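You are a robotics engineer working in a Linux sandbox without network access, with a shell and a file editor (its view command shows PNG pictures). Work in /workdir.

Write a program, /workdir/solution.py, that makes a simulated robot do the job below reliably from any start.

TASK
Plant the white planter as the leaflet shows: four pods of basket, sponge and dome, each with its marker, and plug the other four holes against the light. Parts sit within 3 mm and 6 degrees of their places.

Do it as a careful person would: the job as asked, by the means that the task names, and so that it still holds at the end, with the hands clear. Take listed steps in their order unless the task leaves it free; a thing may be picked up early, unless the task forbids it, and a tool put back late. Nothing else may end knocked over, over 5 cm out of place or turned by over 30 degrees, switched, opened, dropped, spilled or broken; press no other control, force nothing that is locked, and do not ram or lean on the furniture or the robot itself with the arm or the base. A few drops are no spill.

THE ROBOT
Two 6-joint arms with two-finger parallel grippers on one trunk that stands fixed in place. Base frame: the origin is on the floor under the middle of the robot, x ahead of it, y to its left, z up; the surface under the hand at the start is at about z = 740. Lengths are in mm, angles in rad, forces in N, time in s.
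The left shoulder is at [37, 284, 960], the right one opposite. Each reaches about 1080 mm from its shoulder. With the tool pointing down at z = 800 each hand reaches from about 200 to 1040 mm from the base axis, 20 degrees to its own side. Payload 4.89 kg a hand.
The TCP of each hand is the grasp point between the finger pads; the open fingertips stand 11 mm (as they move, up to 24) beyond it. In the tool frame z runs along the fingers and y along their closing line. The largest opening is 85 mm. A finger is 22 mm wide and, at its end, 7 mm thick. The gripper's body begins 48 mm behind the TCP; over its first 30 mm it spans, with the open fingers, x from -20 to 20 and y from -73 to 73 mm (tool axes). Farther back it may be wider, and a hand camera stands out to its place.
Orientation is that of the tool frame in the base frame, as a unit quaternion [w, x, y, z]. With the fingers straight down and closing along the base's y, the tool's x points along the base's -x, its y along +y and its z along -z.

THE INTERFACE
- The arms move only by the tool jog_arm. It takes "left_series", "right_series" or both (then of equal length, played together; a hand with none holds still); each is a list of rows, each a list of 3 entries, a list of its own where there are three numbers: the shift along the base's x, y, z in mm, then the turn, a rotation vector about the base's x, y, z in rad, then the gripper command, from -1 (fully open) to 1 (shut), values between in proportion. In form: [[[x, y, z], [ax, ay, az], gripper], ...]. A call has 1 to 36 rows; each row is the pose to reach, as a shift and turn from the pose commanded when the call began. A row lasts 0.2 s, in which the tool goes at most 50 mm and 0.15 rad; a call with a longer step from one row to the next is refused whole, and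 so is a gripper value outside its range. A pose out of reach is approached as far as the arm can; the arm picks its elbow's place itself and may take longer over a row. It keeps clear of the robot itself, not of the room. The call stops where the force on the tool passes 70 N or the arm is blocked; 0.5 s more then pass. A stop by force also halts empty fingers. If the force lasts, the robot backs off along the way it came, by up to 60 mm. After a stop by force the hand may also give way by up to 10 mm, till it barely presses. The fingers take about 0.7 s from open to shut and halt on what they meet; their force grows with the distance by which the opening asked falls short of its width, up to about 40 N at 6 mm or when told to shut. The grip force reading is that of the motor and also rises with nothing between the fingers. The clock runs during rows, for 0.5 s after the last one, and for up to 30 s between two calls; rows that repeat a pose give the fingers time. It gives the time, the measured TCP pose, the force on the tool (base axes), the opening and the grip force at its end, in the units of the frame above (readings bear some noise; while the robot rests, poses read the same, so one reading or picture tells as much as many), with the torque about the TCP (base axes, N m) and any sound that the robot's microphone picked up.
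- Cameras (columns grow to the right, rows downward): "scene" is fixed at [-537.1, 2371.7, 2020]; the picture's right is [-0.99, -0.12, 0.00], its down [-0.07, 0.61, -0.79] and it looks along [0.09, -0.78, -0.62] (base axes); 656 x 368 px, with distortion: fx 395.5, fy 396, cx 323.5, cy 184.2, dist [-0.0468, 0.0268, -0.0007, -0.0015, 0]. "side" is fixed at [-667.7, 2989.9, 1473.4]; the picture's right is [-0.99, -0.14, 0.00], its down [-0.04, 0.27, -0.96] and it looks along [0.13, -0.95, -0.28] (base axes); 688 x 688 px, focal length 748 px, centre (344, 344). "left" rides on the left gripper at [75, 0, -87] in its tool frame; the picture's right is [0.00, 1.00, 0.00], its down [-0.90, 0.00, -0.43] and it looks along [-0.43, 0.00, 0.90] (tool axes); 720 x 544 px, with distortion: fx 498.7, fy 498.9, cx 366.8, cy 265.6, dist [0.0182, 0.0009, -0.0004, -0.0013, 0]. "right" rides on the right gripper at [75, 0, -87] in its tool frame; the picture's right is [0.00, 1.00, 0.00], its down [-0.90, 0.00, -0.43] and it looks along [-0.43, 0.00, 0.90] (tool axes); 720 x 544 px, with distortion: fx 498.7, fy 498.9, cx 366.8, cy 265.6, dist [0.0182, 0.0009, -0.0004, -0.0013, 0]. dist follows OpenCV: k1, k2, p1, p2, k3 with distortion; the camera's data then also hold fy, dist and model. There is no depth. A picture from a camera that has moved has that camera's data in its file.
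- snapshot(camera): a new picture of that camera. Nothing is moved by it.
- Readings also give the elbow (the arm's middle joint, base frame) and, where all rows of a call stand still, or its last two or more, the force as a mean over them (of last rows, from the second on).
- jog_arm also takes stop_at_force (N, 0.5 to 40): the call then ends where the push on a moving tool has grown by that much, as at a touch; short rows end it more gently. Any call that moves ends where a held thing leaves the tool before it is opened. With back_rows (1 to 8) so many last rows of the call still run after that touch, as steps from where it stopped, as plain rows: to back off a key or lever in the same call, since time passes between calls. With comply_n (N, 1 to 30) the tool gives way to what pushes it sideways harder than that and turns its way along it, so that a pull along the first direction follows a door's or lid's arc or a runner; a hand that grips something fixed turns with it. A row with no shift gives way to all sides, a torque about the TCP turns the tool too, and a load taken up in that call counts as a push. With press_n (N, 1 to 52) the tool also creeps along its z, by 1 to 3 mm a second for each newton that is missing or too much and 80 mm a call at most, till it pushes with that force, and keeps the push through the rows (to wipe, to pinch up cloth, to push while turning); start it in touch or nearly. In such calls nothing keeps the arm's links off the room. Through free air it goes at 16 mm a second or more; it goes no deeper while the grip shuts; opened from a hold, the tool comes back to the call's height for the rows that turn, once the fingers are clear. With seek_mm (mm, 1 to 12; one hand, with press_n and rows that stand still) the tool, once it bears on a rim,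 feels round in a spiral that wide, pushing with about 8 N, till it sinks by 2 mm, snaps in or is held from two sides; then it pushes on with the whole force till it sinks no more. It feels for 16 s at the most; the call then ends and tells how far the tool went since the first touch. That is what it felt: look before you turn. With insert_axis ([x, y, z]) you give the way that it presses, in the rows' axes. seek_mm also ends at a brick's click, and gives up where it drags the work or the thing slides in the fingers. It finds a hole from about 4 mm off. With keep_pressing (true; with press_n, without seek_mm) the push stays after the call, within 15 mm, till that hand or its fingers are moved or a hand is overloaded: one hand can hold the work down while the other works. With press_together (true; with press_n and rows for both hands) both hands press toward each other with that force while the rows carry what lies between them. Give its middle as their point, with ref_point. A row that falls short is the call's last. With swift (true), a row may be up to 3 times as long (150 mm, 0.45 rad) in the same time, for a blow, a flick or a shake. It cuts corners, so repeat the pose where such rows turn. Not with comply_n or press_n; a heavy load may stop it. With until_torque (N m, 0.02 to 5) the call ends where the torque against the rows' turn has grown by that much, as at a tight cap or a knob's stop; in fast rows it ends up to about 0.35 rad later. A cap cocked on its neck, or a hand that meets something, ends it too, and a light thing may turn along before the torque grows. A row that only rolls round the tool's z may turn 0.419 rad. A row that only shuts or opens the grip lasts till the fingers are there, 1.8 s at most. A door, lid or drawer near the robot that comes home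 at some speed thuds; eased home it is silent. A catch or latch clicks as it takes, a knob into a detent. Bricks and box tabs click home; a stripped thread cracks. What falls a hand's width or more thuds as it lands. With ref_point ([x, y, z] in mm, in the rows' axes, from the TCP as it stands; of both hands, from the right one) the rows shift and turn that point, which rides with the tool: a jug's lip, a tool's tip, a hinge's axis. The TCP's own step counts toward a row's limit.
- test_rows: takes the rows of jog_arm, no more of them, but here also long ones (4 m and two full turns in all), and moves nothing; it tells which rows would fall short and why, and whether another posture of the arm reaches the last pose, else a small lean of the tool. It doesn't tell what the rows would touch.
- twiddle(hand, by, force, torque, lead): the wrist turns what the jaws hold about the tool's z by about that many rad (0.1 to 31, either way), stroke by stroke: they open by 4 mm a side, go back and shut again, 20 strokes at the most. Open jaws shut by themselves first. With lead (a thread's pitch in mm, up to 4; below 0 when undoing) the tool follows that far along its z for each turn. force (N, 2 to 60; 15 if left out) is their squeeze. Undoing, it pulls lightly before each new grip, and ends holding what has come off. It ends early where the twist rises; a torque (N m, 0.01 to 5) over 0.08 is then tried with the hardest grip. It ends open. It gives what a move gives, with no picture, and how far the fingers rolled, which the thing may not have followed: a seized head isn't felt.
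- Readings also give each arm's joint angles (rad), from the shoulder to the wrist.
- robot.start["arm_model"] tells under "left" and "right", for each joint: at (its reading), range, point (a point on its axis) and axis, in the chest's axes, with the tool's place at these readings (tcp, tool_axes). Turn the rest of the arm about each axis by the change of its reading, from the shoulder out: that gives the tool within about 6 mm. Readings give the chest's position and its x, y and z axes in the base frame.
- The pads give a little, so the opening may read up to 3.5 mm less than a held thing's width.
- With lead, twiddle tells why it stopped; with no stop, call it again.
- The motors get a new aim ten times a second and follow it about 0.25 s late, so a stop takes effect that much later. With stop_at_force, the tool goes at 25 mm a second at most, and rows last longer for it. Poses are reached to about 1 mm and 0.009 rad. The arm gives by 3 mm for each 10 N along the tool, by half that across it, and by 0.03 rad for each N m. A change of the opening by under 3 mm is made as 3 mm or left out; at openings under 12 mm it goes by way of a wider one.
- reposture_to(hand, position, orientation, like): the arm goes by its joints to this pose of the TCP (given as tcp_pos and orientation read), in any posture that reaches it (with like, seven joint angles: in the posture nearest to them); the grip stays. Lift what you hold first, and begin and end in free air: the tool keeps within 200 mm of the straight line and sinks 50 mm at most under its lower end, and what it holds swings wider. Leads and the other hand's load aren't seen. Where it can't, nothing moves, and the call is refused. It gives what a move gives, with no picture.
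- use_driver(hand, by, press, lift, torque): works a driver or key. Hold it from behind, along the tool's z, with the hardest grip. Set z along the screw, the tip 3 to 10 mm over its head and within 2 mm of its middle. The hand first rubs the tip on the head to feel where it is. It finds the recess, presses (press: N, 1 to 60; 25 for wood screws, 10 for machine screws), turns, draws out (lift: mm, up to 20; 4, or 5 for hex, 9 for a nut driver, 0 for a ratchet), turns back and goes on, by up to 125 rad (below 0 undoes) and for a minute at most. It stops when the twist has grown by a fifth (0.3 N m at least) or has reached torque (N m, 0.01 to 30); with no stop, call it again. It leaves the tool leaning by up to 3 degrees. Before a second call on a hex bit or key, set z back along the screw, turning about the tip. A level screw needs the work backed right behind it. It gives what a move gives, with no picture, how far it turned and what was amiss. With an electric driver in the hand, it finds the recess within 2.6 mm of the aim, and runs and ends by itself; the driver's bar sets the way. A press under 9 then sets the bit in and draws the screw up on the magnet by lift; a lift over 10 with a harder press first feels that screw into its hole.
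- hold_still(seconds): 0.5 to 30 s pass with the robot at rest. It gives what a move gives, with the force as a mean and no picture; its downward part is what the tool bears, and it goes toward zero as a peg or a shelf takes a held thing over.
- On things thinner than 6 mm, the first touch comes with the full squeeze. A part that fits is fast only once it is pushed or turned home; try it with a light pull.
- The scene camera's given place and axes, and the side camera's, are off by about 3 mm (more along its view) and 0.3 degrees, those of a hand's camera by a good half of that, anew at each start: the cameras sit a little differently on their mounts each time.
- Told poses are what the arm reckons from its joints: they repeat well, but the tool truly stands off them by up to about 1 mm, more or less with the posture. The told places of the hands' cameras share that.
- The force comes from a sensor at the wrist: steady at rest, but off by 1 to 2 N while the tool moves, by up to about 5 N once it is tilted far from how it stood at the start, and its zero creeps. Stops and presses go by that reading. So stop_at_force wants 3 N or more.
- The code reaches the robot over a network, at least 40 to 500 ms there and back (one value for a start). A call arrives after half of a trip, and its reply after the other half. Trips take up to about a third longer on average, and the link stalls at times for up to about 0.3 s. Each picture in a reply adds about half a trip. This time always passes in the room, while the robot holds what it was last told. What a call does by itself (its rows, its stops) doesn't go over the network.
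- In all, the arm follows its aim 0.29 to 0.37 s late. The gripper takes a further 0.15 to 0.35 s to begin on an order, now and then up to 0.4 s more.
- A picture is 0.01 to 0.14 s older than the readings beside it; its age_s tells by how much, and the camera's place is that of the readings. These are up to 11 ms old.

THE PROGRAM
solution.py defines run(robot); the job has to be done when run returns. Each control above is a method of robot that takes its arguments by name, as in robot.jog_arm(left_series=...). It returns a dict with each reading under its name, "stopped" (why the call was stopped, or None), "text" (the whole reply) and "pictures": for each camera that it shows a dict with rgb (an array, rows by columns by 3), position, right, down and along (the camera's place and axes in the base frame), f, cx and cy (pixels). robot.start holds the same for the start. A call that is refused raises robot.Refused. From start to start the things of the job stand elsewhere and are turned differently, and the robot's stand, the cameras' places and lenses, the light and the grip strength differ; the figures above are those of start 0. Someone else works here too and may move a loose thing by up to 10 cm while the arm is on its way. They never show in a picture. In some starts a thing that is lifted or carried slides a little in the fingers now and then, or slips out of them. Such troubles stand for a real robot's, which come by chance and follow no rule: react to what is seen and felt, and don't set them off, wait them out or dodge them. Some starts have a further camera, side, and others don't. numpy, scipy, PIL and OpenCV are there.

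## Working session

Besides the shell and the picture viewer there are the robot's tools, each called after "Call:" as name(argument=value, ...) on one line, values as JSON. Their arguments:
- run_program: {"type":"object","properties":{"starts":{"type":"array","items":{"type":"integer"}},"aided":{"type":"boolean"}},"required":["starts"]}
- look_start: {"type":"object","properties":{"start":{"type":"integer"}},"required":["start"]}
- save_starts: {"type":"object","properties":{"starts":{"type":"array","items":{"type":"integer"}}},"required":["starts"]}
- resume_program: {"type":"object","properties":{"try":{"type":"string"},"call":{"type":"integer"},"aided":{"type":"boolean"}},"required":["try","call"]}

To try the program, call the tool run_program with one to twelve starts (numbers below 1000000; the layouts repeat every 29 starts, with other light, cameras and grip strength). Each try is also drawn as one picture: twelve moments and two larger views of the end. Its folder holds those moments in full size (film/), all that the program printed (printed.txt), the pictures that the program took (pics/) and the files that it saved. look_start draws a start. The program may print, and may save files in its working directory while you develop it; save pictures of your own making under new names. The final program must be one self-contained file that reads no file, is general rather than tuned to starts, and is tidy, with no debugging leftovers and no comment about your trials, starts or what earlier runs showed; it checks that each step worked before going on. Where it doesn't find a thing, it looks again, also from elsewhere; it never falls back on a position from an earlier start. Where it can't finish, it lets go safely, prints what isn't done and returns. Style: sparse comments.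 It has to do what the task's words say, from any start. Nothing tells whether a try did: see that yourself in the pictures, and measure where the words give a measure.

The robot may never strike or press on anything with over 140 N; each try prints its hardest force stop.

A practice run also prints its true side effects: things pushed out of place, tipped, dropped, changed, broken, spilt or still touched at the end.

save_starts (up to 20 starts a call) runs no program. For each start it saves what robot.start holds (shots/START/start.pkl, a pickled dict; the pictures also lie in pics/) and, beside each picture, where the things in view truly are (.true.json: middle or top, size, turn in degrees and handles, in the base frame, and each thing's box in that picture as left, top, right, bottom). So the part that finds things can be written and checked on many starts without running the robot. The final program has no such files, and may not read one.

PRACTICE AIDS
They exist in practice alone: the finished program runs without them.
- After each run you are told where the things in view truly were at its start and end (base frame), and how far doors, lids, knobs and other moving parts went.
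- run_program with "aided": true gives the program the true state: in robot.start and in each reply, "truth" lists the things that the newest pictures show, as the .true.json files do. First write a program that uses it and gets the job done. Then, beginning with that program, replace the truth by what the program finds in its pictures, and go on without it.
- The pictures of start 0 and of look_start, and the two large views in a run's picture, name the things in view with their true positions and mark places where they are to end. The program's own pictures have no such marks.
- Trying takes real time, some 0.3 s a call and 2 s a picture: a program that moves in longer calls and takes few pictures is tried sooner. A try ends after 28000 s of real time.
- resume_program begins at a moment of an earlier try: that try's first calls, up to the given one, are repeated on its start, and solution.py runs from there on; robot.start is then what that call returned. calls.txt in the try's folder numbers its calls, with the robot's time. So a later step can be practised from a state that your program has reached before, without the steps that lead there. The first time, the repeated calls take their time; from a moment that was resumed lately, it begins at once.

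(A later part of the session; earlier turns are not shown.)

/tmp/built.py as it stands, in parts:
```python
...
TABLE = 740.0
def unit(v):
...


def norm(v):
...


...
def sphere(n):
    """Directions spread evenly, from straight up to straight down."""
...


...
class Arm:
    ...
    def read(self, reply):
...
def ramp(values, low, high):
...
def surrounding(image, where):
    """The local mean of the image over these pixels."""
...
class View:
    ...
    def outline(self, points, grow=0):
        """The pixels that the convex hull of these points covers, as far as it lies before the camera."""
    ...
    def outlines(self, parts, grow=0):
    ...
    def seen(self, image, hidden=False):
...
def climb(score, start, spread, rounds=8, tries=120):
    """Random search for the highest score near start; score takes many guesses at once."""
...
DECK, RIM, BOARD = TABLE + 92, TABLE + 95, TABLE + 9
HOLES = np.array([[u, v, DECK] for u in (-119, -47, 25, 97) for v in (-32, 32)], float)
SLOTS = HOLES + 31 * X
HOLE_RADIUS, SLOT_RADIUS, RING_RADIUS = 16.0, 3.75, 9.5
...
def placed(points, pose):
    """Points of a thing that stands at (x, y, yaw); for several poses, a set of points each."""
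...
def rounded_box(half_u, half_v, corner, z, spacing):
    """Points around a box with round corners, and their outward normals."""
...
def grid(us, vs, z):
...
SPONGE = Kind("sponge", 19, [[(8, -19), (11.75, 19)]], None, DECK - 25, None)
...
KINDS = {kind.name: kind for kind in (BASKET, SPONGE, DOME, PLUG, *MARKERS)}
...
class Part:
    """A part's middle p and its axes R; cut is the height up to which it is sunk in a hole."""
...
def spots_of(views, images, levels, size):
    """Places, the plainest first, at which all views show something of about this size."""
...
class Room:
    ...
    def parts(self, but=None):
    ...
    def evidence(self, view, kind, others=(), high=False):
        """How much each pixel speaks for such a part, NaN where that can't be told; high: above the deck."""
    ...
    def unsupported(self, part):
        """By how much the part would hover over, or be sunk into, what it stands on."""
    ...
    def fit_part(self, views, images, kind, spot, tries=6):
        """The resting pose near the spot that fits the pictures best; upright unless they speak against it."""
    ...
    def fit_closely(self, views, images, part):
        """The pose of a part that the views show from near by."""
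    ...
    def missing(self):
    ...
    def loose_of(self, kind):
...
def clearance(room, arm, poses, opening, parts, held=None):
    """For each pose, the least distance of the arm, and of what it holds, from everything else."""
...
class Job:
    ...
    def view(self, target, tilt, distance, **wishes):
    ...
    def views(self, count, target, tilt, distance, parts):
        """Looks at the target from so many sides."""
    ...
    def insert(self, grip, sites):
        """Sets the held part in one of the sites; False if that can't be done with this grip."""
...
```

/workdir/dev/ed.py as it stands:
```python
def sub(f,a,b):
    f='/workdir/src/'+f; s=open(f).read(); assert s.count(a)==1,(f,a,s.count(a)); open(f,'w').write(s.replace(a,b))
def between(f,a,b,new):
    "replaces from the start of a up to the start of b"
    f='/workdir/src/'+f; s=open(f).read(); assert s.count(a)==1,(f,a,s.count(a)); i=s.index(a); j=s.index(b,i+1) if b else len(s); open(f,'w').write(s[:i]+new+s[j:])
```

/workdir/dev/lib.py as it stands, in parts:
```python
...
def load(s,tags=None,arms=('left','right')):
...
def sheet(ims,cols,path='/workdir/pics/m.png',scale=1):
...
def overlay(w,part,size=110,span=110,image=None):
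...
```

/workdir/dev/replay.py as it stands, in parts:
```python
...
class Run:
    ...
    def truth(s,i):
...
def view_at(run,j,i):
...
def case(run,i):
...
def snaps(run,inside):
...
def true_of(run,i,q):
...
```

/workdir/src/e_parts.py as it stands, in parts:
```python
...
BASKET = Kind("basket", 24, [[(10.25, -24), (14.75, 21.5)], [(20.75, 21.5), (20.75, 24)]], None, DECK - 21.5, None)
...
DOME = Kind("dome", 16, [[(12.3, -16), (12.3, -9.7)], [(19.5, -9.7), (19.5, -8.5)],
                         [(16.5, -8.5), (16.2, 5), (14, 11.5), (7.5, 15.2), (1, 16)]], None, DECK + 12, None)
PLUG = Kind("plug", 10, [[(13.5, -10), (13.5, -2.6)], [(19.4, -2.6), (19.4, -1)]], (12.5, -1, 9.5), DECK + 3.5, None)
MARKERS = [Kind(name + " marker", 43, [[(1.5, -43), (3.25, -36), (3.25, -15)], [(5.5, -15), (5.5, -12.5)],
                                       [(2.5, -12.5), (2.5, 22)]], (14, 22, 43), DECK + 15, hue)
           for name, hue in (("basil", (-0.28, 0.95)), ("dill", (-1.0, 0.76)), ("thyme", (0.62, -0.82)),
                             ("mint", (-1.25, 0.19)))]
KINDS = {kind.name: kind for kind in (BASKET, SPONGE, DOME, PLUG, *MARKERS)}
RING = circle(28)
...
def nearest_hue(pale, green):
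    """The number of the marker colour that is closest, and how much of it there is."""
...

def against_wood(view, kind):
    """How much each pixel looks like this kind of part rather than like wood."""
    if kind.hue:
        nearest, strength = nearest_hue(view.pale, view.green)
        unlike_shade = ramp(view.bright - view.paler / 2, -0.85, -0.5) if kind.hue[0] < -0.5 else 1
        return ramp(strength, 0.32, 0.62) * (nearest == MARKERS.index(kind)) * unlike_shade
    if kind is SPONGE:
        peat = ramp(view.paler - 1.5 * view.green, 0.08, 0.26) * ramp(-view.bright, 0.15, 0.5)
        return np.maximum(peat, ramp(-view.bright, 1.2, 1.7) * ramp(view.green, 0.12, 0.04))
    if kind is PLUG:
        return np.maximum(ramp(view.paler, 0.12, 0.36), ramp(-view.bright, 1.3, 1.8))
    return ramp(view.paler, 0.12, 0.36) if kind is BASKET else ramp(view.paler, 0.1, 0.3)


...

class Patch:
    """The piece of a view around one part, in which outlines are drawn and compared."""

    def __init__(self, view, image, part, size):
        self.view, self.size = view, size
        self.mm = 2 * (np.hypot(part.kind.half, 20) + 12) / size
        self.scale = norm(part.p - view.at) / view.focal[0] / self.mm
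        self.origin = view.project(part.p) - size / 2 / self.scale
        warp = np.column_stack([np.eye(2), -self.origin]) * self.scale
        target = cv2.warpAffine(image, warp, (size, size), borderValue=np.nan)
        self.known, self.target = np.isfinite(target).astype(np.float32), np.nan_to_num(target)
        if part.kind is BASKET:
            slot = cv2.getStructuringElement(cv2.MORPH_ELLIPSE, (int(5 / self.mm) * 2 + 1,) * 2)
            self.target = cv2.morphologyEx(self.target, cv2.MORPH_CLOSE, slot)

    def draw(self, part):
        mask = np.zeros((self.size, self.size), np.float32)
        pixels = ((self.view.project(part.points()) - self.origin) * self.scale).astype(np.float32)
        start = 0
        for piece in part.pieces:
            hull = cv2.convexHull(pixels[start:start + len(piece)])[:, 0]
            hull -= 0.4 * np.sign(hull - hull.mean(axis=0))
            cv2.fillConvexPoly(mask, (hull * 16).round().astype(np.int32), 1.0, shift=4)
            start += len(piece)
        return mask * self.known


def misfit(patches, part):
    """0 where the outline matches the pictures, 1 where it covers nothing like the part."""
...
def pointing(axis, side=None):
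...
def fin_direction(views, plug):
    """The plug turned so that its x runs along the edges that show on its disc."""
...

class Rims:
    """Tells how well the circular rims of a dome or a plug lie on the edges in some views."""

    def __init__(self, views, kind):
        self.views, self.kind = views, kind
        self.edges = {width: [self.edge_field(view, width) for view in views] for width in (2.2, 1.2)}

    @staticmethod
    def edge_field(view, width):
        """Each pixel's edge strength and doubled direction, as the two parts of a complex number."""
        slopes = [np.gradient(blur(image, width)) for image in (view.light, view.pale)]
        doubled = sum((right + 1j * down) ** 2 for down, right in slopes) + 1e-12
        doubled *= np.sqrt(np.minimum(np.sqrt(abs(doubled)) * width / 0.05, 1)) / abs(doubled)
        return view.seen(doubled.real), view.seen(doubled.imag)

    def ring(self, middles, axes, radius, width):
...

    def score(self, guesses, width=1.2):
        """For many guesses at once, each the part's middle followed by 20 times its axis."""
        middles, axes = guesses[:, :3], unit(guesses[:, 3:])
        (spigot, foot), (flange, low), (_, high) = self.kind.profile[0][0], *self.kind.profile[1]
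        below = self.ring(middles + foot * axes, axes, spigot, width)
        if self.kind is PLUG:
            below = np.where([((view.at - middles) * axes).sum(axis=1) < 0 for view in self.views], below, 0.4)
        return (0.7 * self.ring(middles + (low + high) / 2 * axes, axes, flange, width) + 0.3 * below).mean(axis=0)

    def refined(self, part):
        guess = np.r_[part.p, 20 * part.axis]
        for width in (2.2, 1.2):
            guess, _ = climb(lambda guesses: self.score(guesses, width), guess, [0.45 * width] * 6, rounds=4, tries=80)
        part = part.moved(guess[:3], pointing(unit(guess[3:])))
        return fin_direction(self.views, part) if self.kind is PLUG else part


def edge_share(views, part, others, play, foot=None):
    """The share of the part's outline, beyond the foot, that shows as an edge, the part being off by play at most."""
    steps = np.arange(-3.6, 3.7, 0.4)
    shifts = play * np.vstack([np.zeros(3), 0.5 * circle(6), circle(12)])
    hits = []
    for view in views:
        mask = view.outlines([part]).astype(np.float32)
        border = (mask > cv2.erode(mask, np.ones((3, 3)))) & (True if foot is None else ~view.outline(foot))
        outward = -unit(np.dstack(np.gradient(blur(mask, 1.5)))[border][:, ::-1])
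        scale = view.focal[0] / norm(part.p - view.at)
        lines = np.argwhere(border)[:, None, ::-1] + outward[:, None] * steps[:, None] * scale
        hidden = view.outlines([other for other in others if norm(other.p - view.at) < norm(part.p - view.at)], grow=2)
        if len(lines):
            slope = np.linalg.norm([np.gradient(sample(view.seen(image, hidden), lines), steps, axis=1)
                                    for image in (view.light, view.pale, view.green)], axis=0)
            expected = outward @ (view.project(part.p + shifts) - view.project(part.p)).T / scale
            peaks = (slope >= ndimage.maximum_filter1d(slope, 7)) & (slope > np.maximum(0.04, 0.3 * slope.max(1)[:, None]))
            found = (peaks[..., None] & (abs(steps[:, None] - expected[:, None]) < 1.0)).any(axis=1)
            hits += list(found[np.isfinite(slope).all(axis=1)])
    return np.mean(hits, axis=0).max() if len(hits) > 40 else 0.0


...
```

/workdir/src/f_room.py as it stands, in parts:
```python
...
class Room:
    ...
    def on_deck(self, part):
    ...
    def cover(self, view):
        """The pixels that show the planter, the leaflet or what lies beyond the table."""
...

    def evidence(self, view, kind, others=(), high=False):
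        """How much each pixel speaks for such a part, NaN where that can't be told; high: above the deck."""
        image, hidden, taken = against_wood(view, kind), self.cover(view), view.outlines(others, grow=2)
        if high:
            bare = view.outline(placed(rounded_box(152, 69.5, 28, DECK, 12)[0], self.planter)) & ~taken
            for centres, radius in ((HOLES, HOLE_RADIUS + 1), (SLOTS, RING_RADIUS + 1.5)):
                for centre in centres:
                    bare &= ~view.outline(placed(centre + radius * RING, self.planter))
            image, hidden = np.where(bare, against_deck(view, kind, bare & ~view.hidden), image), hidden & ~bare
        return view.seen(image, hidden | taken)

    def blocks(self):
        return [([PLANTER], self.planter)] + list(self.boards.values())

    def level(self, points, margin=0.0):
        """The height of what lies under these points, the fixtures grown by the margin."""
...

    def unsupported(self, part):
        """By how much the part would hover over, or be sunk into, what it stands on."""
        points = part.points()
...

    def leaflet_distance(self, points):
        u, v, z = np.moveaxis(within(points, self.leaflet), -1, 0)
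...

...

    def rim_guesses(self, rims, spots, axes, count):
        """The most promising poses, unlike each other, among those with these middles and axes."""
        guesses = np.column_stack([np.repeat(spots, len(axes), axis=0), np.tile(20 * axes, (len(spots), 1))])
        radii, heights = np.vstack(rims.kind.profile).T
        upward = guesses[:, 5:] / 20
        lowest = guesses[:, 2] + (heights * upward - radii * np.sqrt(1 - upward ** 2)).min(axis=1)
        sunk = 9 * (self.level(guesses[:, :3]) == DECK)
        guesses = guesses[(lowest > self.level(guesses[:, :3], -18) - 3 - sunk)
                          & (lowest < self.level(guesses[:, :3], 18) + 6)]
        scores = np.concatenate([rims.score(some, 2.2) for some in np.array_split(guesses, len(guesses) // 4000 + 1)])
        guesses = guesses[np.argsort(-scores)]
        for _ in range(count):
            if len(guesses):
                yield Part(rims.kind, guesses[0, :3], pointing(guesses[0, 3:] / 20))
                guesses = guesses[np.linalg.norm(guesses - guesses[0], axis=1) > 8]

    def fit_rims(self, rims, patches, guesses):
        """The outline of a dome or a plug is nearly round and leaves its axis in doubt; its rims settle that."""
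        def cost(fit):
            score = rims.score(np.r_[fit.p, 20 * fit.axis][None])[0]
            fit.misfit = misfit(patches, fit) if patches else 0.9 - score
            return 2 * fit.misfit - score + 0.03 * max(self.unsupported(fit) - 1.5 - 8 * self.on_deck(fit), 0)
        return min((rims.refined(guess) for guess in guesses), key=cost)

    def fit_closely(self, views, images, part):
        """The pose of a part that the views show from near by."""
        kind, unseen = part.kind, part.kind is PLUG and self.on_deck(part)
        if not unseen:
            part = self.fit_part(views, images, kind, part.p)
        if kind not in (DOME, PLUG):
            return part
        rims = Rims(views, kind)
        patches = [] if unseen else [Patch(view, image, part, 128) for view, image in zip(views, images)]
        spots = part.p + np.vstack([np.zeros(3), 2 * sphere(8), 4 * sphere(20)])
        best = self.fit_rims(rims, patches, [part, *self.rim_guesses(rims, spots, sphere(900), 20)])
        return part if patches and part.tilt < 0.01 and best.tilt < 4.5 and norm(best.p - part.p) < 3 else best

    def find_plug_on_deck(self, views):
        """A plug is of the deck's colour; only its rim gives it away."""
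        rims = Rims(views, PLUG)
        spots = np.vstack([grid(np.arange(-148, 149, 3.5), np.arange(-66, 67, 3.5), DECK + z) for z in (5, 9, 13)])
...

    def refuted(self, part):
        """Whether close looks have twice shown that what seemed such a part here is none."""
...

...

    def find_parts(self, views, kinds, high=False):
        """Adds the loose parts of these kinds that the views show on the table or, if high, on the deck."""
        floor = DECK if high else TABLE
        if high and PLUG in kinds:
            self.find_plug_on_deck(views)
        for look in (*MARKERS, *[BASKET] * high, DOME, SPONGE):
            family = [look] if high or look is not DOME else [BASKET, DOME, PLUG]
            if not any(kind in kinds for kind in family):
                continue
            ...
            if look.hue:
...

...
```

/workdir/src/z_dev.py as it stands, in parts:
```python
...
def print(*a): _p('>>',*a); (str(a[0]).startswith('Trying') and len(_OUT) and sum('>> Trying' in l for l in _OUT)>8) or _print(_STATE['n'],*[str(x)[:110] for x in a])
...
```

```bash
cd /workdir/dev; cat >> replay.py <<'E'
def group(run,i,fn):
    "job and the views of the run of snapshots inside fn that ends at or before call i"
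    S=[k for k in snaps(run,fn) if k<=i]; ks=[S[-1]]
    for k in S[-2::-1]:
        if ks[0]-k<=3 and len(ks)<(4 if fn=='examine' else 3): ks.insert(0,k)
        else: break
    j,arm,_=case(run,ks[0]); j.arm=arm
    return j,[view_at(run,j,k) for k in ks],ks
E
cat > t34.py <<'E'
from replay import *
run=Run('028_start107'); j,V,ks=group(run,1011,'examine'); print(ks)
r=j.room; part=r.loose_of(KINDS['mint marker'])[0]; others=r.parts(but=part)
I=[r.evidence(v,part.kind,others,True) for v in V]; f=r.fit_closely(V,I,part); print(f.p,f.tilt,f.misfit,f.R[:,0],true_of(run,ks[-1],f))
ims=[overlay(v,f,200,130) for v in V]+[overlay(v,f,200,130,i) for v,i in zip(V,I)]
run=Run('028_start105'); j,V,ks=group(run,549,'look_around'); r=j.room; print(ks,[t['centre'] for t in run.truth(549)['things'] if 'sponge' in t['name']] if isinstance(run.truth(549),dict) else [(t['centre'],t['tilt']) for t in run.truth(549) if 'sponge' in t['name']],r.planter)
q=Part(SPONGE,[520,165,750],np.eye(3))
ims+=[overlay(v,q,200,200) for v in V]+[ims[0]*0]+[overlay(v,q,200,200,r.evidence(v,SPONGE,r.parts())) for v in V]
sheet(ims,4)
E
python t34.py
```

```text
[1004, 1006, 1008, 1011]
[629.45868803 -62.05147078 847.        ] 0.0 0.7629799272613262 [ 0.82071792 -0.57133362  0.        ] None
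[544, 546, 549] [([567.0, 122.0, 807.0], 0), ([517.0, 187.0, 750.0], 84), ([655.0, 386.0, 750.0], 84)] [605.17878073   5.1882575  -87.52650155]
```

View /workdir/pics/m.png

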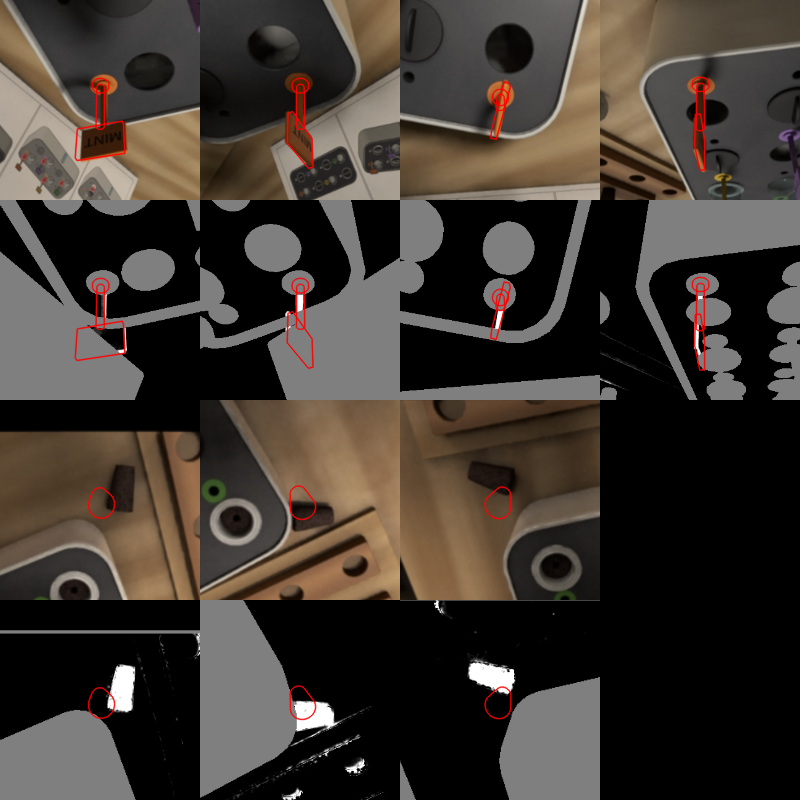

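```bash
cd /workdir/dev; cat > t35.py <<'E'
from replay import *
run=Run('028_start105'); j,V,ks=group(run,549,'look_around'); r=j.room
print([k.name for k in r.missing()],[(q.kind.name,q.p.round()) for q in r.loose_of(SPONGE)],r.set)
I=[r.evidence(v,SPONGE,r.parts()) for v in V]
for s in spots_of(V,I,TABLE+np.r_[6:60:10],7)[:8]:
    q=r.fit_part(V,I,SPONGE,s,4); print(s,q.p.round(),q.tilt,q.misfit,r.unsupported(q))
E
python t35.py; grep -n -E "^\[(5[3-9][0-9]) " ../runs/028_start105/dev.txt | cut -c1-220
```

```text
['basket', 'sponge'] [('sponge', array([655., 386., 747.])), ('sponge', array([716., 325., 768.]))] {('basket', 4), ('basket', 0), ('basket', 3)}
[516. 188. 746.] [517. 188. 748.] 86.30063855353215 0.17158972605163608 2.611336561252301
96:[531 1313] examine sponge [584.1, 358.4, 768.0] t0 az0 m0.12  | true d[0.1, 0.4, 0.0] t0 y55
97:[531 1313] plan c1.1 w23.5 open38 tool tilt 0 lean 0 twist -8 site 0 1.4s
98:[538 1330] took ask20.0 w22.5 f9.4 [ 0.2  0.  29.7]
99:[540 1333] held [-0.  0.  0.] rot0.0 | true-prior(tool) [-0.5, -0.3, 0.1] t1/0
100:[540 1333] CHAOS drop sponge [568. 123. 880.]
101:[541 1336]    heard:  thud
102:[542 1338] >> Trying again: the sponge slipped out of the fingers
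103:[549 1352] look_around left [568. 123. 880.] 7s basi(499,-384 t1 m0.22) dill(572,-384 t0 m0.31) thym(644,-383 t0 m0.25) mint(715,-384 t0 m0.26) dome(638,-188 t21 m0.13) dome(715,-244 t0 m0.10) plug(571,-317 t0 m0.09)
104:[553 1363] examine sponge [716.9, 326.6, 768.0] t0 az0 m0.20 sunk 
105:[553 1363] plan c1.1 w23.5 open38 tool tilt 0 lean 0 twist -4 site 0 1.6s
106:[560 1380] took ask20.0 w22.9 f7.5 [-0.2 -0.  29.9]
107:[562 1382] held [ 0. -0.  0.] rot0.0 
108:[564 1386] deck [ 0.21  0.05 -0.04] 46
109:[566 1391]    stopped: stopped in row 8 (left hand): the force on the tool changed by as much
110:[569 1396] held [-0.  0.  0.] rot0.0 
111:[571 1399] deck [ 0.17  0.01 -0.04] 36
112:[573 1404]    stopped: stopped in row 8 (left hand): the force on the tool changed by as much
113:[576 1409] held [-0.  0.  0.] rot0.0 
114:[578 1412] deck [-0.07 -0.18 -0.04] 45
115:[580 1417]    stopped: stopped in row 9 (left hand): the force on the tool changed by as much
116:[581 1419] >> Trying again: the sponge did not go into its hole
117:[583 1427] release sponge [518.4, 400.2, 758.9] t0 az-154 m0.00 F [0.2, -0.2, 0.8] w22.9
118:[589 1438] deck [ 1.15 -1.96 -0.08] 365
119:[595 1451] look_around left [716. 325. 768.] 7s basi(499,-384 t1 m0.22) dill(572,-384 t0 m0.31) thym(644,-383 t0 m0.25) mint(715,-384 t0 m0.26) dome(638,-188 t21 m0.13) dome(715,-244 t0 m0.10) plug(571,-317 t0 m0.09)
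120:[599 1462] examine sponge [518.4, 400.4, 759.0] t0 az0 m0.08 
121:[599 1462] plan c1.1 w23.5 open38 tool tilt 0 lean 0 twist -15 site 0 1.4s
```

```bash
cd /workdir; grep -n -B4 -A3 "no free way" runs/028_start105/dev.txt | cut -c1-150 | head -40; grep -c "no free way" runs/028_start105/dev.txt; grep "force on the tool\|passed\|70 N" runs/028_start10[57]/dev.txt | grep -v "changed by as much" | head; python - <<'E'
import pickle,numpy as np
for r in('028_start105','028_start107'):
    L=pickle.load(open('/workdir/runs/%s/log.pkl'%r,'rb'))
    for i,(n,k,o) in enumerate(L):
        if n=='jog_arm' and o.get('stopped') and 'as much' not in o['stopped'] and 'blocked' not in o['stopped'] and 'sank' not in o['stopped']: print(r,i,o['stopped'][:150])
E
```

```text
151-[690 1670] deck [ 0.1   0.03 -0.03] 52
152-[692 1675]    stopped: stopped in row 9 (left hand): the force on the tool changed by as much
153-[693 1677] >> Trying again: the sponge did not go into its hole
154-[695 1685] release sponge [593.5, 500.5, 760.8] t0 az120 m0.00 F [-1.7, -2.1, 0.4] w23.1
155:[697 1688] >> Trying again: there is no free way for the arm
156-[703 1701] examine sponge [655.5, 386.7, 749.9] t84 az89 m0.12  | true d[0.5, 0.7, -0.1] t84 y174
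157-[703 1701] plan c4.7 w23.5 open38 tool tilt 44 lean 40 twist 53 site 0 3.3s
158-[710 1719] took ask20.0 w22.9 f8.5 [ 3.9 -0.  30.9]
1
runs/028_start105/dev.txt:[656 1600]    stopped: stopped in row 10 (left hand): the force on the tool changed by as muc
runs/028_start105/dev.txt:[826 1972]    stopped: stopped in row 10 (left hand): the force on the tool changed by as muc
runs/028_start105/dev.txt:[918 2171]    stopped: stopped in row 10 (left hand): the force on the tool changed by as muc
runs/028_start105/dev.txt:[1057 2478]    stopped: stopped in row 10 (left hand): the force on the tool changed by as muc
runs/028_start105/dev.txt:[1086 2543]    stopped: stopped in row 10 (left hand): the force on the tool changed by as muc
runs/028_start105/dev.txt:[1859 4460]    stopped: stopped in row 12 (left hand): the force on the tool changed by as muc
runs/028_start105/dev.txt:[1952 4679]    stopped: stopped in row 13 (right hand): the force on the tool changed by as mu
runs/028_start107/dev.txt:[145 320]    stopped: stopped in row 10 (left hand): the force on the tool changed by as muc
runs/028_start107/dev.txt:[192 415]    stopped: stopped in row 10 (left hand): the force on the tool changed by as muc
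runs/028_start107/dev.txt:[319 692]    stopped: stopped in row 10 (left hand): the force on the tool changed by as muc
028_start105 1221 stopped in row 10 (right hand): the held thing left the tool; the commanded pose is now the measured one
028_start107 1208 stopped in row 8 (right hand): the force on the tool passed its limit at 70 N (the readings are from after the stop); the commanded pose is now the me
028_start107 1407 stopped in row 6 (right hand): the force on the tool passed its limit at 70 N (the readings are from after the stop); the commanded pose is now the me
028_start107 1986 stopped in row 6 (right hand): the force on the tool passed its limit at 70 N (the readings are from after the stop); the commanded pose is now the me
```

```bash
cd /workdir; python dev/calls.py 028_start107 1206:1209 1405:1408 1984:1987 | cut -c1-170; python dev/calls.py 028_start105 694:699 | cut -c1-150;  cat > dev/t36.py <<'E'
from replay import *
run=Run('028_start107'); j,arm,v=case(run,1207)
for i in (1208,1407,1986):
    o=run.L[i][2]; k=run.L[i][1]; arm.read(run.L[i-2][2] if run.L[i-1][0]=='snapshot' else run.L[i-1][2]); p0,R0=arm.at,arm.axes
    rows=k['right_series']; P=[(p0+r[0],Rotation.from_rotvec(r[1]).as_matrix()@R0) for r in rows]
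    j.room.table[:,1]=np.maximum(j.room.table[:,1],-646)
    print(i,clearance(j.room,arm,P,85,[]).round())
E
cd dev; python t36.py
```

```text
1206 snap left
1207 t2705.2 l n13 d [-142.6, -145.7, 185.8] ask85.0  [419.6, 420.4, 1120.3] w 85.2 g 0.1 F [-0.3, 0.3, 1.3]  
1208 t2707.5 r n8 d [-57.9, -162.7, -185.3] ask85.0  [364.1, -577.4, 940.8] w 84.8 g 0.0 F [0.2, -0.3, 0.3] stopped in row 8 (right hand): the force on the tool passed it
1209 t2709.8 r n8 d [55.9, 157.4, 179.2] ask85.0  [420.0, -419.8, 1119.2] w 84.8 g 0.1 F [0.4, -0.2, -1.0]  

1405 t3156.4 l n15 d [-522.5, 44.1, 185.5] ask85.0  [419.5, 419.6, 1120.0] w 85.2 g 0.0 F [-0.1, 0.1, 1.8]  
1406 t3159.3 r n9 d [132.1, -163.2, -186.0] ask85.0  [510.0, -517.8, 995.4] w 84.8 g 0.0 F [0.2, -1.3, -1.0] stopped in row 7 (right hand): the arm was blocked; the comma
1407 t3161.1 r n6 d [-148.0, -65.2, -61.1] ask85.0  [370.0, -578.2, 936.4] w 84.8 g 0.1 F [0.9, -1.1, -1.3] stopped in row 6 (right hand): the force on the tool passed it
1408 t3163.3 r n17 d [555.3, 146.7, -2.1] ask85.0  [436.8, -548.2, 937.8] w 84.8 g 0.1 F [0.2, -1.3, -0.7] stopped in row 4 (right hand): the arm was blocked (forearm on 

1984 t4521.9 l n15 d [-522.4, 44.3, 185.9] ask85.0  [419.9, 420.0, 1119.8] w 85.2 g 0.0 F [-0.6, -0.1, 1.5]  
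1985 t4524.8 r n9 d [132.1, -163.2, -185.9] ask85.0  [509.1, -516.5, 996.2] w 85.2 g 0.0 F [1.3, -2.6, 0.3] stopped in row 7 (right hand): the arm was blocked; the comman
1986 t4526.6 r n6 d [-147.1, -66.5, -61.9] ask85.0  [369.4, -578.9, 936.6] w 85.2 g 0.0 F [0.0, 1.4, 2.5] stopped in row 6 (right hand): the force on the tool passed its 
1987 t4528.0 r n17 d [555.9, 147.4, -2.3] ask85.0  [419.5, -564.5, 936.2] w 85.2 g 0.0 F [0.5, -2.4, 0.1] stopped in row 3 (right hand): the arm was blocked; the commande

694 t1681.9 l n21 d [22.0, 369.5, -89.1] ask20.0  [575.4, 499.8, 811.0] w 22.9 g 7.4 F [-1.4, -2.5, -2.5]  
695 t1684.7 l n10 d [0.5, 0.3, -25.4] ask20.0 {'stop_at_force': 4} [576.2, 500.4, 787.4] w 23.1 g 6.7 F [-1.7, -2.1, 0.4]  
696 t1686.4 l n2 d [0.0, 0.0, 0.0] ask37.1  [576.0, 500.0, 785.5] w 36.8 g 0.1 F [-1.9, -1.8, -2.4]  
697 t1688.3 l n5 d [-29.0, -0.1, 34.4] ask37.1  [547.8, 500.1, 820.2] w 36.8 g 0.0 F [-1.0, -2.2, -2.8]  
698 t1691.5 l n7 d [72.5, -113.7, 23.1] ask85.0  [620.1, 386.0, 843.9] w 84.8 g 0.0 F [-1.6, -0.3, -1.3]  
699 snap left
Traceback (most recent call last):
  File "/workdir/dev/t36.py", line 2, in <module>
    run=Run('028_start107'); j,arm,v=case(run,1207)
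                                     ~~~~^^^^^^^^^^
  File "/workdir/dev/replay.py", line 46, in case
    s=run.S[i]; j=Job(Replay(run)); r=j.room=Room.__new__(Room)
      ~~~~~^^^
KeyError: 1207
```

```bash
cd /workdir; cp -r src src_bak5; cd dev; python - <<'E'
from ed import *
between('e_parts.py','def against_wood','class Patch','''def colour_of(view, marker):
    nearest, strength = nearest_hue(view.pale, view.green)
    return ramp(strength, 0.32, 0.62) * (nearest == MARKERS.index(marker))


def against_wood(view, kind):
    """How much each pixel looks like this kind of part rather than like wood."""
    if kind.hue:
        unlike_shade = ramp(view.bright - view.paler / 2, -0.85, -0.5) if kind.hue[0] < -0.5 else 1
        return colour_of(view, kind) * unlike_shade
    if kind is SPONGE:
        peat = ramp(view.paler - 1.5 * view.green, 0.08, 0.26) * ramp(-view.bright, 0.15, 0.5)
        return np.maximum(peat, ramp(-view.bright, 1.2, 1.7) * ramp(view.green, 0.12, 0.04))
    if kind is PLUG:
        return np.maximum(ramp(view.paler, 0.12, 0.36), ramp(-view.bright, 1.3, 1.8))
    return ramp(view.paler, 0.12, 0.36) if kind is BASKET else ramp(view.paler, 0.1, 0.3)


def against_deck(view, kind, bare):
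    """The same for a marker or a sponge against the grey deck, of which the bare pixels are given."""
    pale, green = (image - surrounding(image, bare) for image in (view.pale, view.green))
    if kind.hue:
        return colour_of(view, kind) * ramp(np.hypot(pale, green), 0.25, 0.45)
    return ramp(-pale, 0.1, 0.24) * (green < 0.05)


''')
between('e_parts.py','class Rims:','    @staticmethod','''def flange_of(kind):
    """The radius and the height of a round part's flange."""
    return np.mean(kind.profile[1], axis=0)


class Rims:
    """Tells how well the circular rims of a round part lie on the edges in some views.

    A guess is the middle of the part's flange followed by 20 times its axis."""

    def __init__(self, views, kind):
        self.views, self.kind = views, kind
        self.radius, self.height = flange_of(kind)
        self.edges = {width: [self.edge_field(view, width) for view in views] for width in (2.2, 1.2)}

''')
between('e_parts.py','    def score(self, guesses','def edge_share','''    def score(self, guesses, width=1.2):
        middles, axes = guesses[:, :3], unit(guesses[:, 3:])
        (spigot, foot), below = self.kind.profile[0][0], 0.4
        if self.kind is not BASKET:
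            below = self.ring(middles + (foot - self.height) * axes, axes, spigot, width)
        if self.kind is PLUG:
            below = np.where([((view.at - middles) * axes).sum(axis=1) < 0 for view in self.views], below, 0.4)
        return (0.7 * self.ring(middles, axes, self.radius, width) + 0.3 * below).mean(axis=0)

    def guess(self, part):
        return np.r_[part.p + self.height * part.axis, 20 * part.axis]

    def refined(self, guess):
        """The part that fits best near this guess, and its score."""
        for width in (2.2, 1.2):
            guess, score = climb(lambda some: self.score(some, width), guess, [0.45 * width] * 6, rounds=4, tries=80)
        axis = unit(guess[3:])
        part = Part(self.kind, guess[:3] - self.height * axis, pointing(axis))
        return fin_direction(self.views, part) if self.kind is PLUG else part, score


''')
sub('e_parts.py','KINDS = {kind.name','ROUND = (BASKET, DOME, PLUG)\nKINDS = {kind.name')

between('f_room.py','    def evidence(self','    def blocks(self)','''    def evidence(self, view, kind, others=(), high=False):
        """How much each pixel speaks for such a part, NaN where that can't be told; high: above the deck."""
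        image, hidden, taken = against_wood(view, kind), self.cover(view), view.outlines(others, grow=2)
        if not high or kind in ROUND:
            return view.seen(image, hidden | taken)
        holes, rings = (np.any([view.outline(placed(centre + radius * RING, self.planter)) for centre in centres], 0)
                        for centres, radius in ((HOLES, HOLE_RADIUS + 1), (SLOTS, RING_RADIUS + 1.5)))
        bare = view.outline(placed(rounded_box(152, 69.5, 28, DECK, 12)[0], self.planter)) & ~(taken | holes | rings)
        image = np.where(hidden, against_deck(view, kind, bare & ~view.hidden), image)
        if kind.hue:
            return view.seen(image, rings | taken & (image < 0.5))
        return view.seen(image, hidden & ~bare | taken)

''')
between('f_room.py','    def unsupported(self','    def leaflet_distance','''    def leeway(self, kind, middles):
        """How far a part with this middle may dip below the deck, into its holes."""
        apart = np.linalg.norm(middles[..., None, :2] - placed(HOLES, self.planter)[:, :2], axis=-1).min(axis=-1)
        return np.where(apart < 14, 47 if kind is BASKET else 28 if kind.hue else 11, 9 * (apart < 30))

    def unsupported(self, part):
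        """By how much the part would hover over, or be sunk into, what it stands on."""
        points = part.points()
        sunk = (self.level(points, -4) - points[:, 2]).max() - self.leeway(part.kind, part.p)
        return max(sunk, (points[:, 2] - self.level(points, 4)).min(), 0)

''')
between('f_room.py','    def rim_guesses(self','    def refuted','''    def rim_guesses(self, rims, spots, axes, count):
        """The most promising guesses, unlike each other, among those with the flange at these spots."""
        radii, heights = np.vstack(rims.kind.profile).T
        low, high, found = self.level(spots, -18), self.level(spots, 18 + abs(rims.height)), []
        for some in np.array_split(axes, min(len(axes), len(axes) * len(spots) // 10000 + 1)):
            upward = some[:, 2:]
            lowest = ((heights - rims.height) * upward - radii * np.sqrt(1 - upward ** 2)).min(axis=1)
            lowest = spots[:, 2] + lowest[:, None]
            leeway = self.leeway(rims.kind, spots - rims.height * some[:, None])
            axis, spot = np.nonzero((lowest > low - 3 - leeway) & (lowest < high + 6))
            if len(spot):
                guesses = np.column_stack([spots[spot], 20 * some[axis]])
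                found.append(np.column_stack([rims.score(guesses, 2.2), guesses]))
        found = np.vstack([np.zeros((0, 7)), *found])
        guesses = found[np.argsort(-found[:, 0])[:20000], 1:]
        for _ in range(count):
            if len(guesses):
                yield guesses[0]
                guesses = guesses[np.linalg.norm(guesses - guesses[0], axis=1) > 8]

    def fit_rims(self, rims, guesses, patches=(), others=()):
        """The part whose rims fit best, and whose outline fits the patches or, without any, the views' edges."""
        def cost(fit):
            part, score = fit
            if patches:
                part.misfit = misfit(patches, part)
            else:
                self._dbg = part.dbg = round(score, 2), round(edge_share(rims.views, part, others, 0.5), 2)
                part.misfit = 1.2 - (score + edge_share(rims.views, part, others, 0.5)) * 0.6
            return 2 * part.misfit - score + 0.03 * max(self.unsupported(part) - 1.5, 0)
        return min((rims.refined(guess) for guess in guesses), key=cost)[0]

    def fit_closely(self, views, images, part):
        """The pose of a part that the views show from near by.

        The outline of a dome or a plug is nearly round and leaves its axis in doubt; its rims settle that."""
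        kind, others, rims_alone = part.kind, self.parts(but=part), part.kind in ROUND and self.on_deck(part)
        if not rims_alone:
            part = self.fit_part(views, images, kind, part.p)
            if kind not in (DOME, PLUG):
                return part
        rims = Rims(views, kind)
        patches = [] if rims_alone else [Patch(view, image, part, 128) for view, image in zip(views, images)]
        spots = rims.guess(part)[:3] + np.vstack([np.zeros(3), 2 * sphere(8), 4 * sphere(20)])
        guesses = [rims.guess(part), *self.rim_guesses(rims, spots, sphere(900), 20)]
        best = self.fit_rims(rims, guesses, patches, others)
        return part if patches and part.tilt < 0.01 and best.tilt < 4.5 and norm(best.p - part.p) < 3 else best

    def find_by_rims(self, views, kind, around):
        """Against the deck and its holes, only its rims give a round part away."""
        rims, others = Rims(views, kind), self.parts()
        levels = np.arange(1.5, 50 if kind is BASKET else 30, 3.75)
        spots = placed(np.vstack([grid(np.arange(-148, 149, 4), np.arange(-68, 69, 4), DECK + z) for z in levels]),
                       self.planter)
        spots = spots[np.linalg.norm((spots - around)[:, :2], axis=1) < 115]
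        for other in others:
            if other.kind in ROUND:
                spots = spots[np.linalg.norm(spots - other.p - flange_of(other.kind)[1] * other.axis, axis=1) > 5]
        guesses = list(self.rim_guesses(rims, spots, np.vstack([Z, sphere(140)[1:-1], -Z]), 24))
        if guesses:
            part = self.fit_rims(rims, guesses, others=others)
            if part.misfit < 0.5 and not self.refuted(part):
                self.loose.append(part)

''')
between('f_room.py','    def find_parts(self','            if not any(kind in','''    def find_parts(self, views, kinds, high=False):
        """Adds the loose parts of these kinds that their colours give away, on the table or, if high, on the deck."""
        floor = DECK if high else TABLE
        for family in (*zip(MARKERS), *[ROUND] * (not high), [SPONGE]):
            look = DOME if family is ROUND else family[0]
''')
E
python - <<'E'
import re
s=open('/workdir/src/f_room.py').read()
i=s.index('    def find_parts'); print(s[i:i+1500])
E
cat t22.py cases.py
```

```text
    def find_parts(self, views, kinds, high=False):
        """Adds the loose parts of these kinds that their colours give away, on the table or, if high, on the deck."""
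        floor = DECK if high else TABLE
        for family in (*zip(MARKERS), *[ROUND] * (not high), [SPONGE]):
            look = DOME if family is ROUND else family[0]
            if not any(kind in kinds for kind in family):
                continue
            images = [self.evidence(view, look, self.parts(), high) for view in views]
            if look.hue:
                spots = spots_of(views, [thickened(image, 9) for image in images], floor + np.r_[3, 20:90:15], 5)
            else:
                spots = spots_of(views, images, floor + np.r_[6:60:10], 7)
            for spot in spots[:6 * len(family)]:
                if parts_distance(spot, self.parts(), 60) < 6 or high and self.level(spot) < DECK:
                    continue
                kind = family[0] if len(family) == 1 else kind_by_brightness(views, images, spot)
                part = self.fit_part(views, images, kind, spot, tries=4)
                if (kind in kinds and part.misfit < 0.6 and parts_distance(part.p, self.parts(), 60) > 4
                        and (part.cut > -99 or self.unsupported(part) < 9) and not self.refuted(part)):
                    self.loose.append(part)
        for kind in kinds:
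            for surplus in sorted(self.loose_of(kind), key=lambda part: part.misfit)[self.left_of(kind):]:
                self.l
from cases import *
ims=[]
for run,g,room,part,V in exam_cases():
    I=[room.evidence(v,part.kind,room.parts(but=part),room.on_deck(part)) for v in V]
    t=any_true(run,g,part); o=[]; t0=time.time()
    for n in range(2,len(V)+1):
        f=room.fit_rims(V[:n],I[:n],room.fit_part(V[:n],I[:n],part.kind,part.p))
        o.append('t%3.0f az%4.0f m%.2f d%.1f'%(f.tilt,np.degrees(np.arctan2(f.axis[1],f.axis[0])),f.misfit,norm(f.p-t['centre']) if t else -1))
    print(run.dir[-3:],g[-1],part.kind.name,'true',t and t['tilt'],'|',' | '.join(o),'%.0fs'%(time.time()-t0))
from replay import *
def exam_cases():
    for d in sorted(glob.glob('/workdir/runs/027*')):
        run=Run(d.split('/')[-1]); ex=snaps(run,'_examine')
        for k in range(0,len(ex)-3,4):
            g=ex[k:k+4]; V=[]
            for i in g: j,arm,v=case(run,i); V.append(v)
            tgt=V[2].on_level(V[2].middle-[0,61],757)
            part=min(j.room.loose,key=lambda q:norm(q.p-tgt))
            yield run,g,j.room,part,V
    for name,want in(('026_start104',[302,320,338,358,377,393,409,433]),('026_start119',[278,295,328,426])):
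        run=Run(name); ex=snaps(run,'examine')
        for w in want:
            g=[i for i in ex if w-4<i<=w]; V=[]
            for i in g: j,arm,v=case(run,i); V.append(v)
            tgt=V[0].on_level(V[0].middle-[0,61],757)
            yield run,g,j.room,min(j.room.loose,key=lambda q:norm(q.p-tgt)),V
def any_true(run,g,q):
    for i in list(g)+list(range(g[0],-1,-1)):
        T=run.L[i][2].get('truth') or []; T=T['things'] if isinstance(T,dict) else T
        c=[t for t in T if q.kind.name.split()[0] in t['name'] and 'board' not in t['name'] and norm(q.p-t['centre'])<25]
        if c: return c[0]
```

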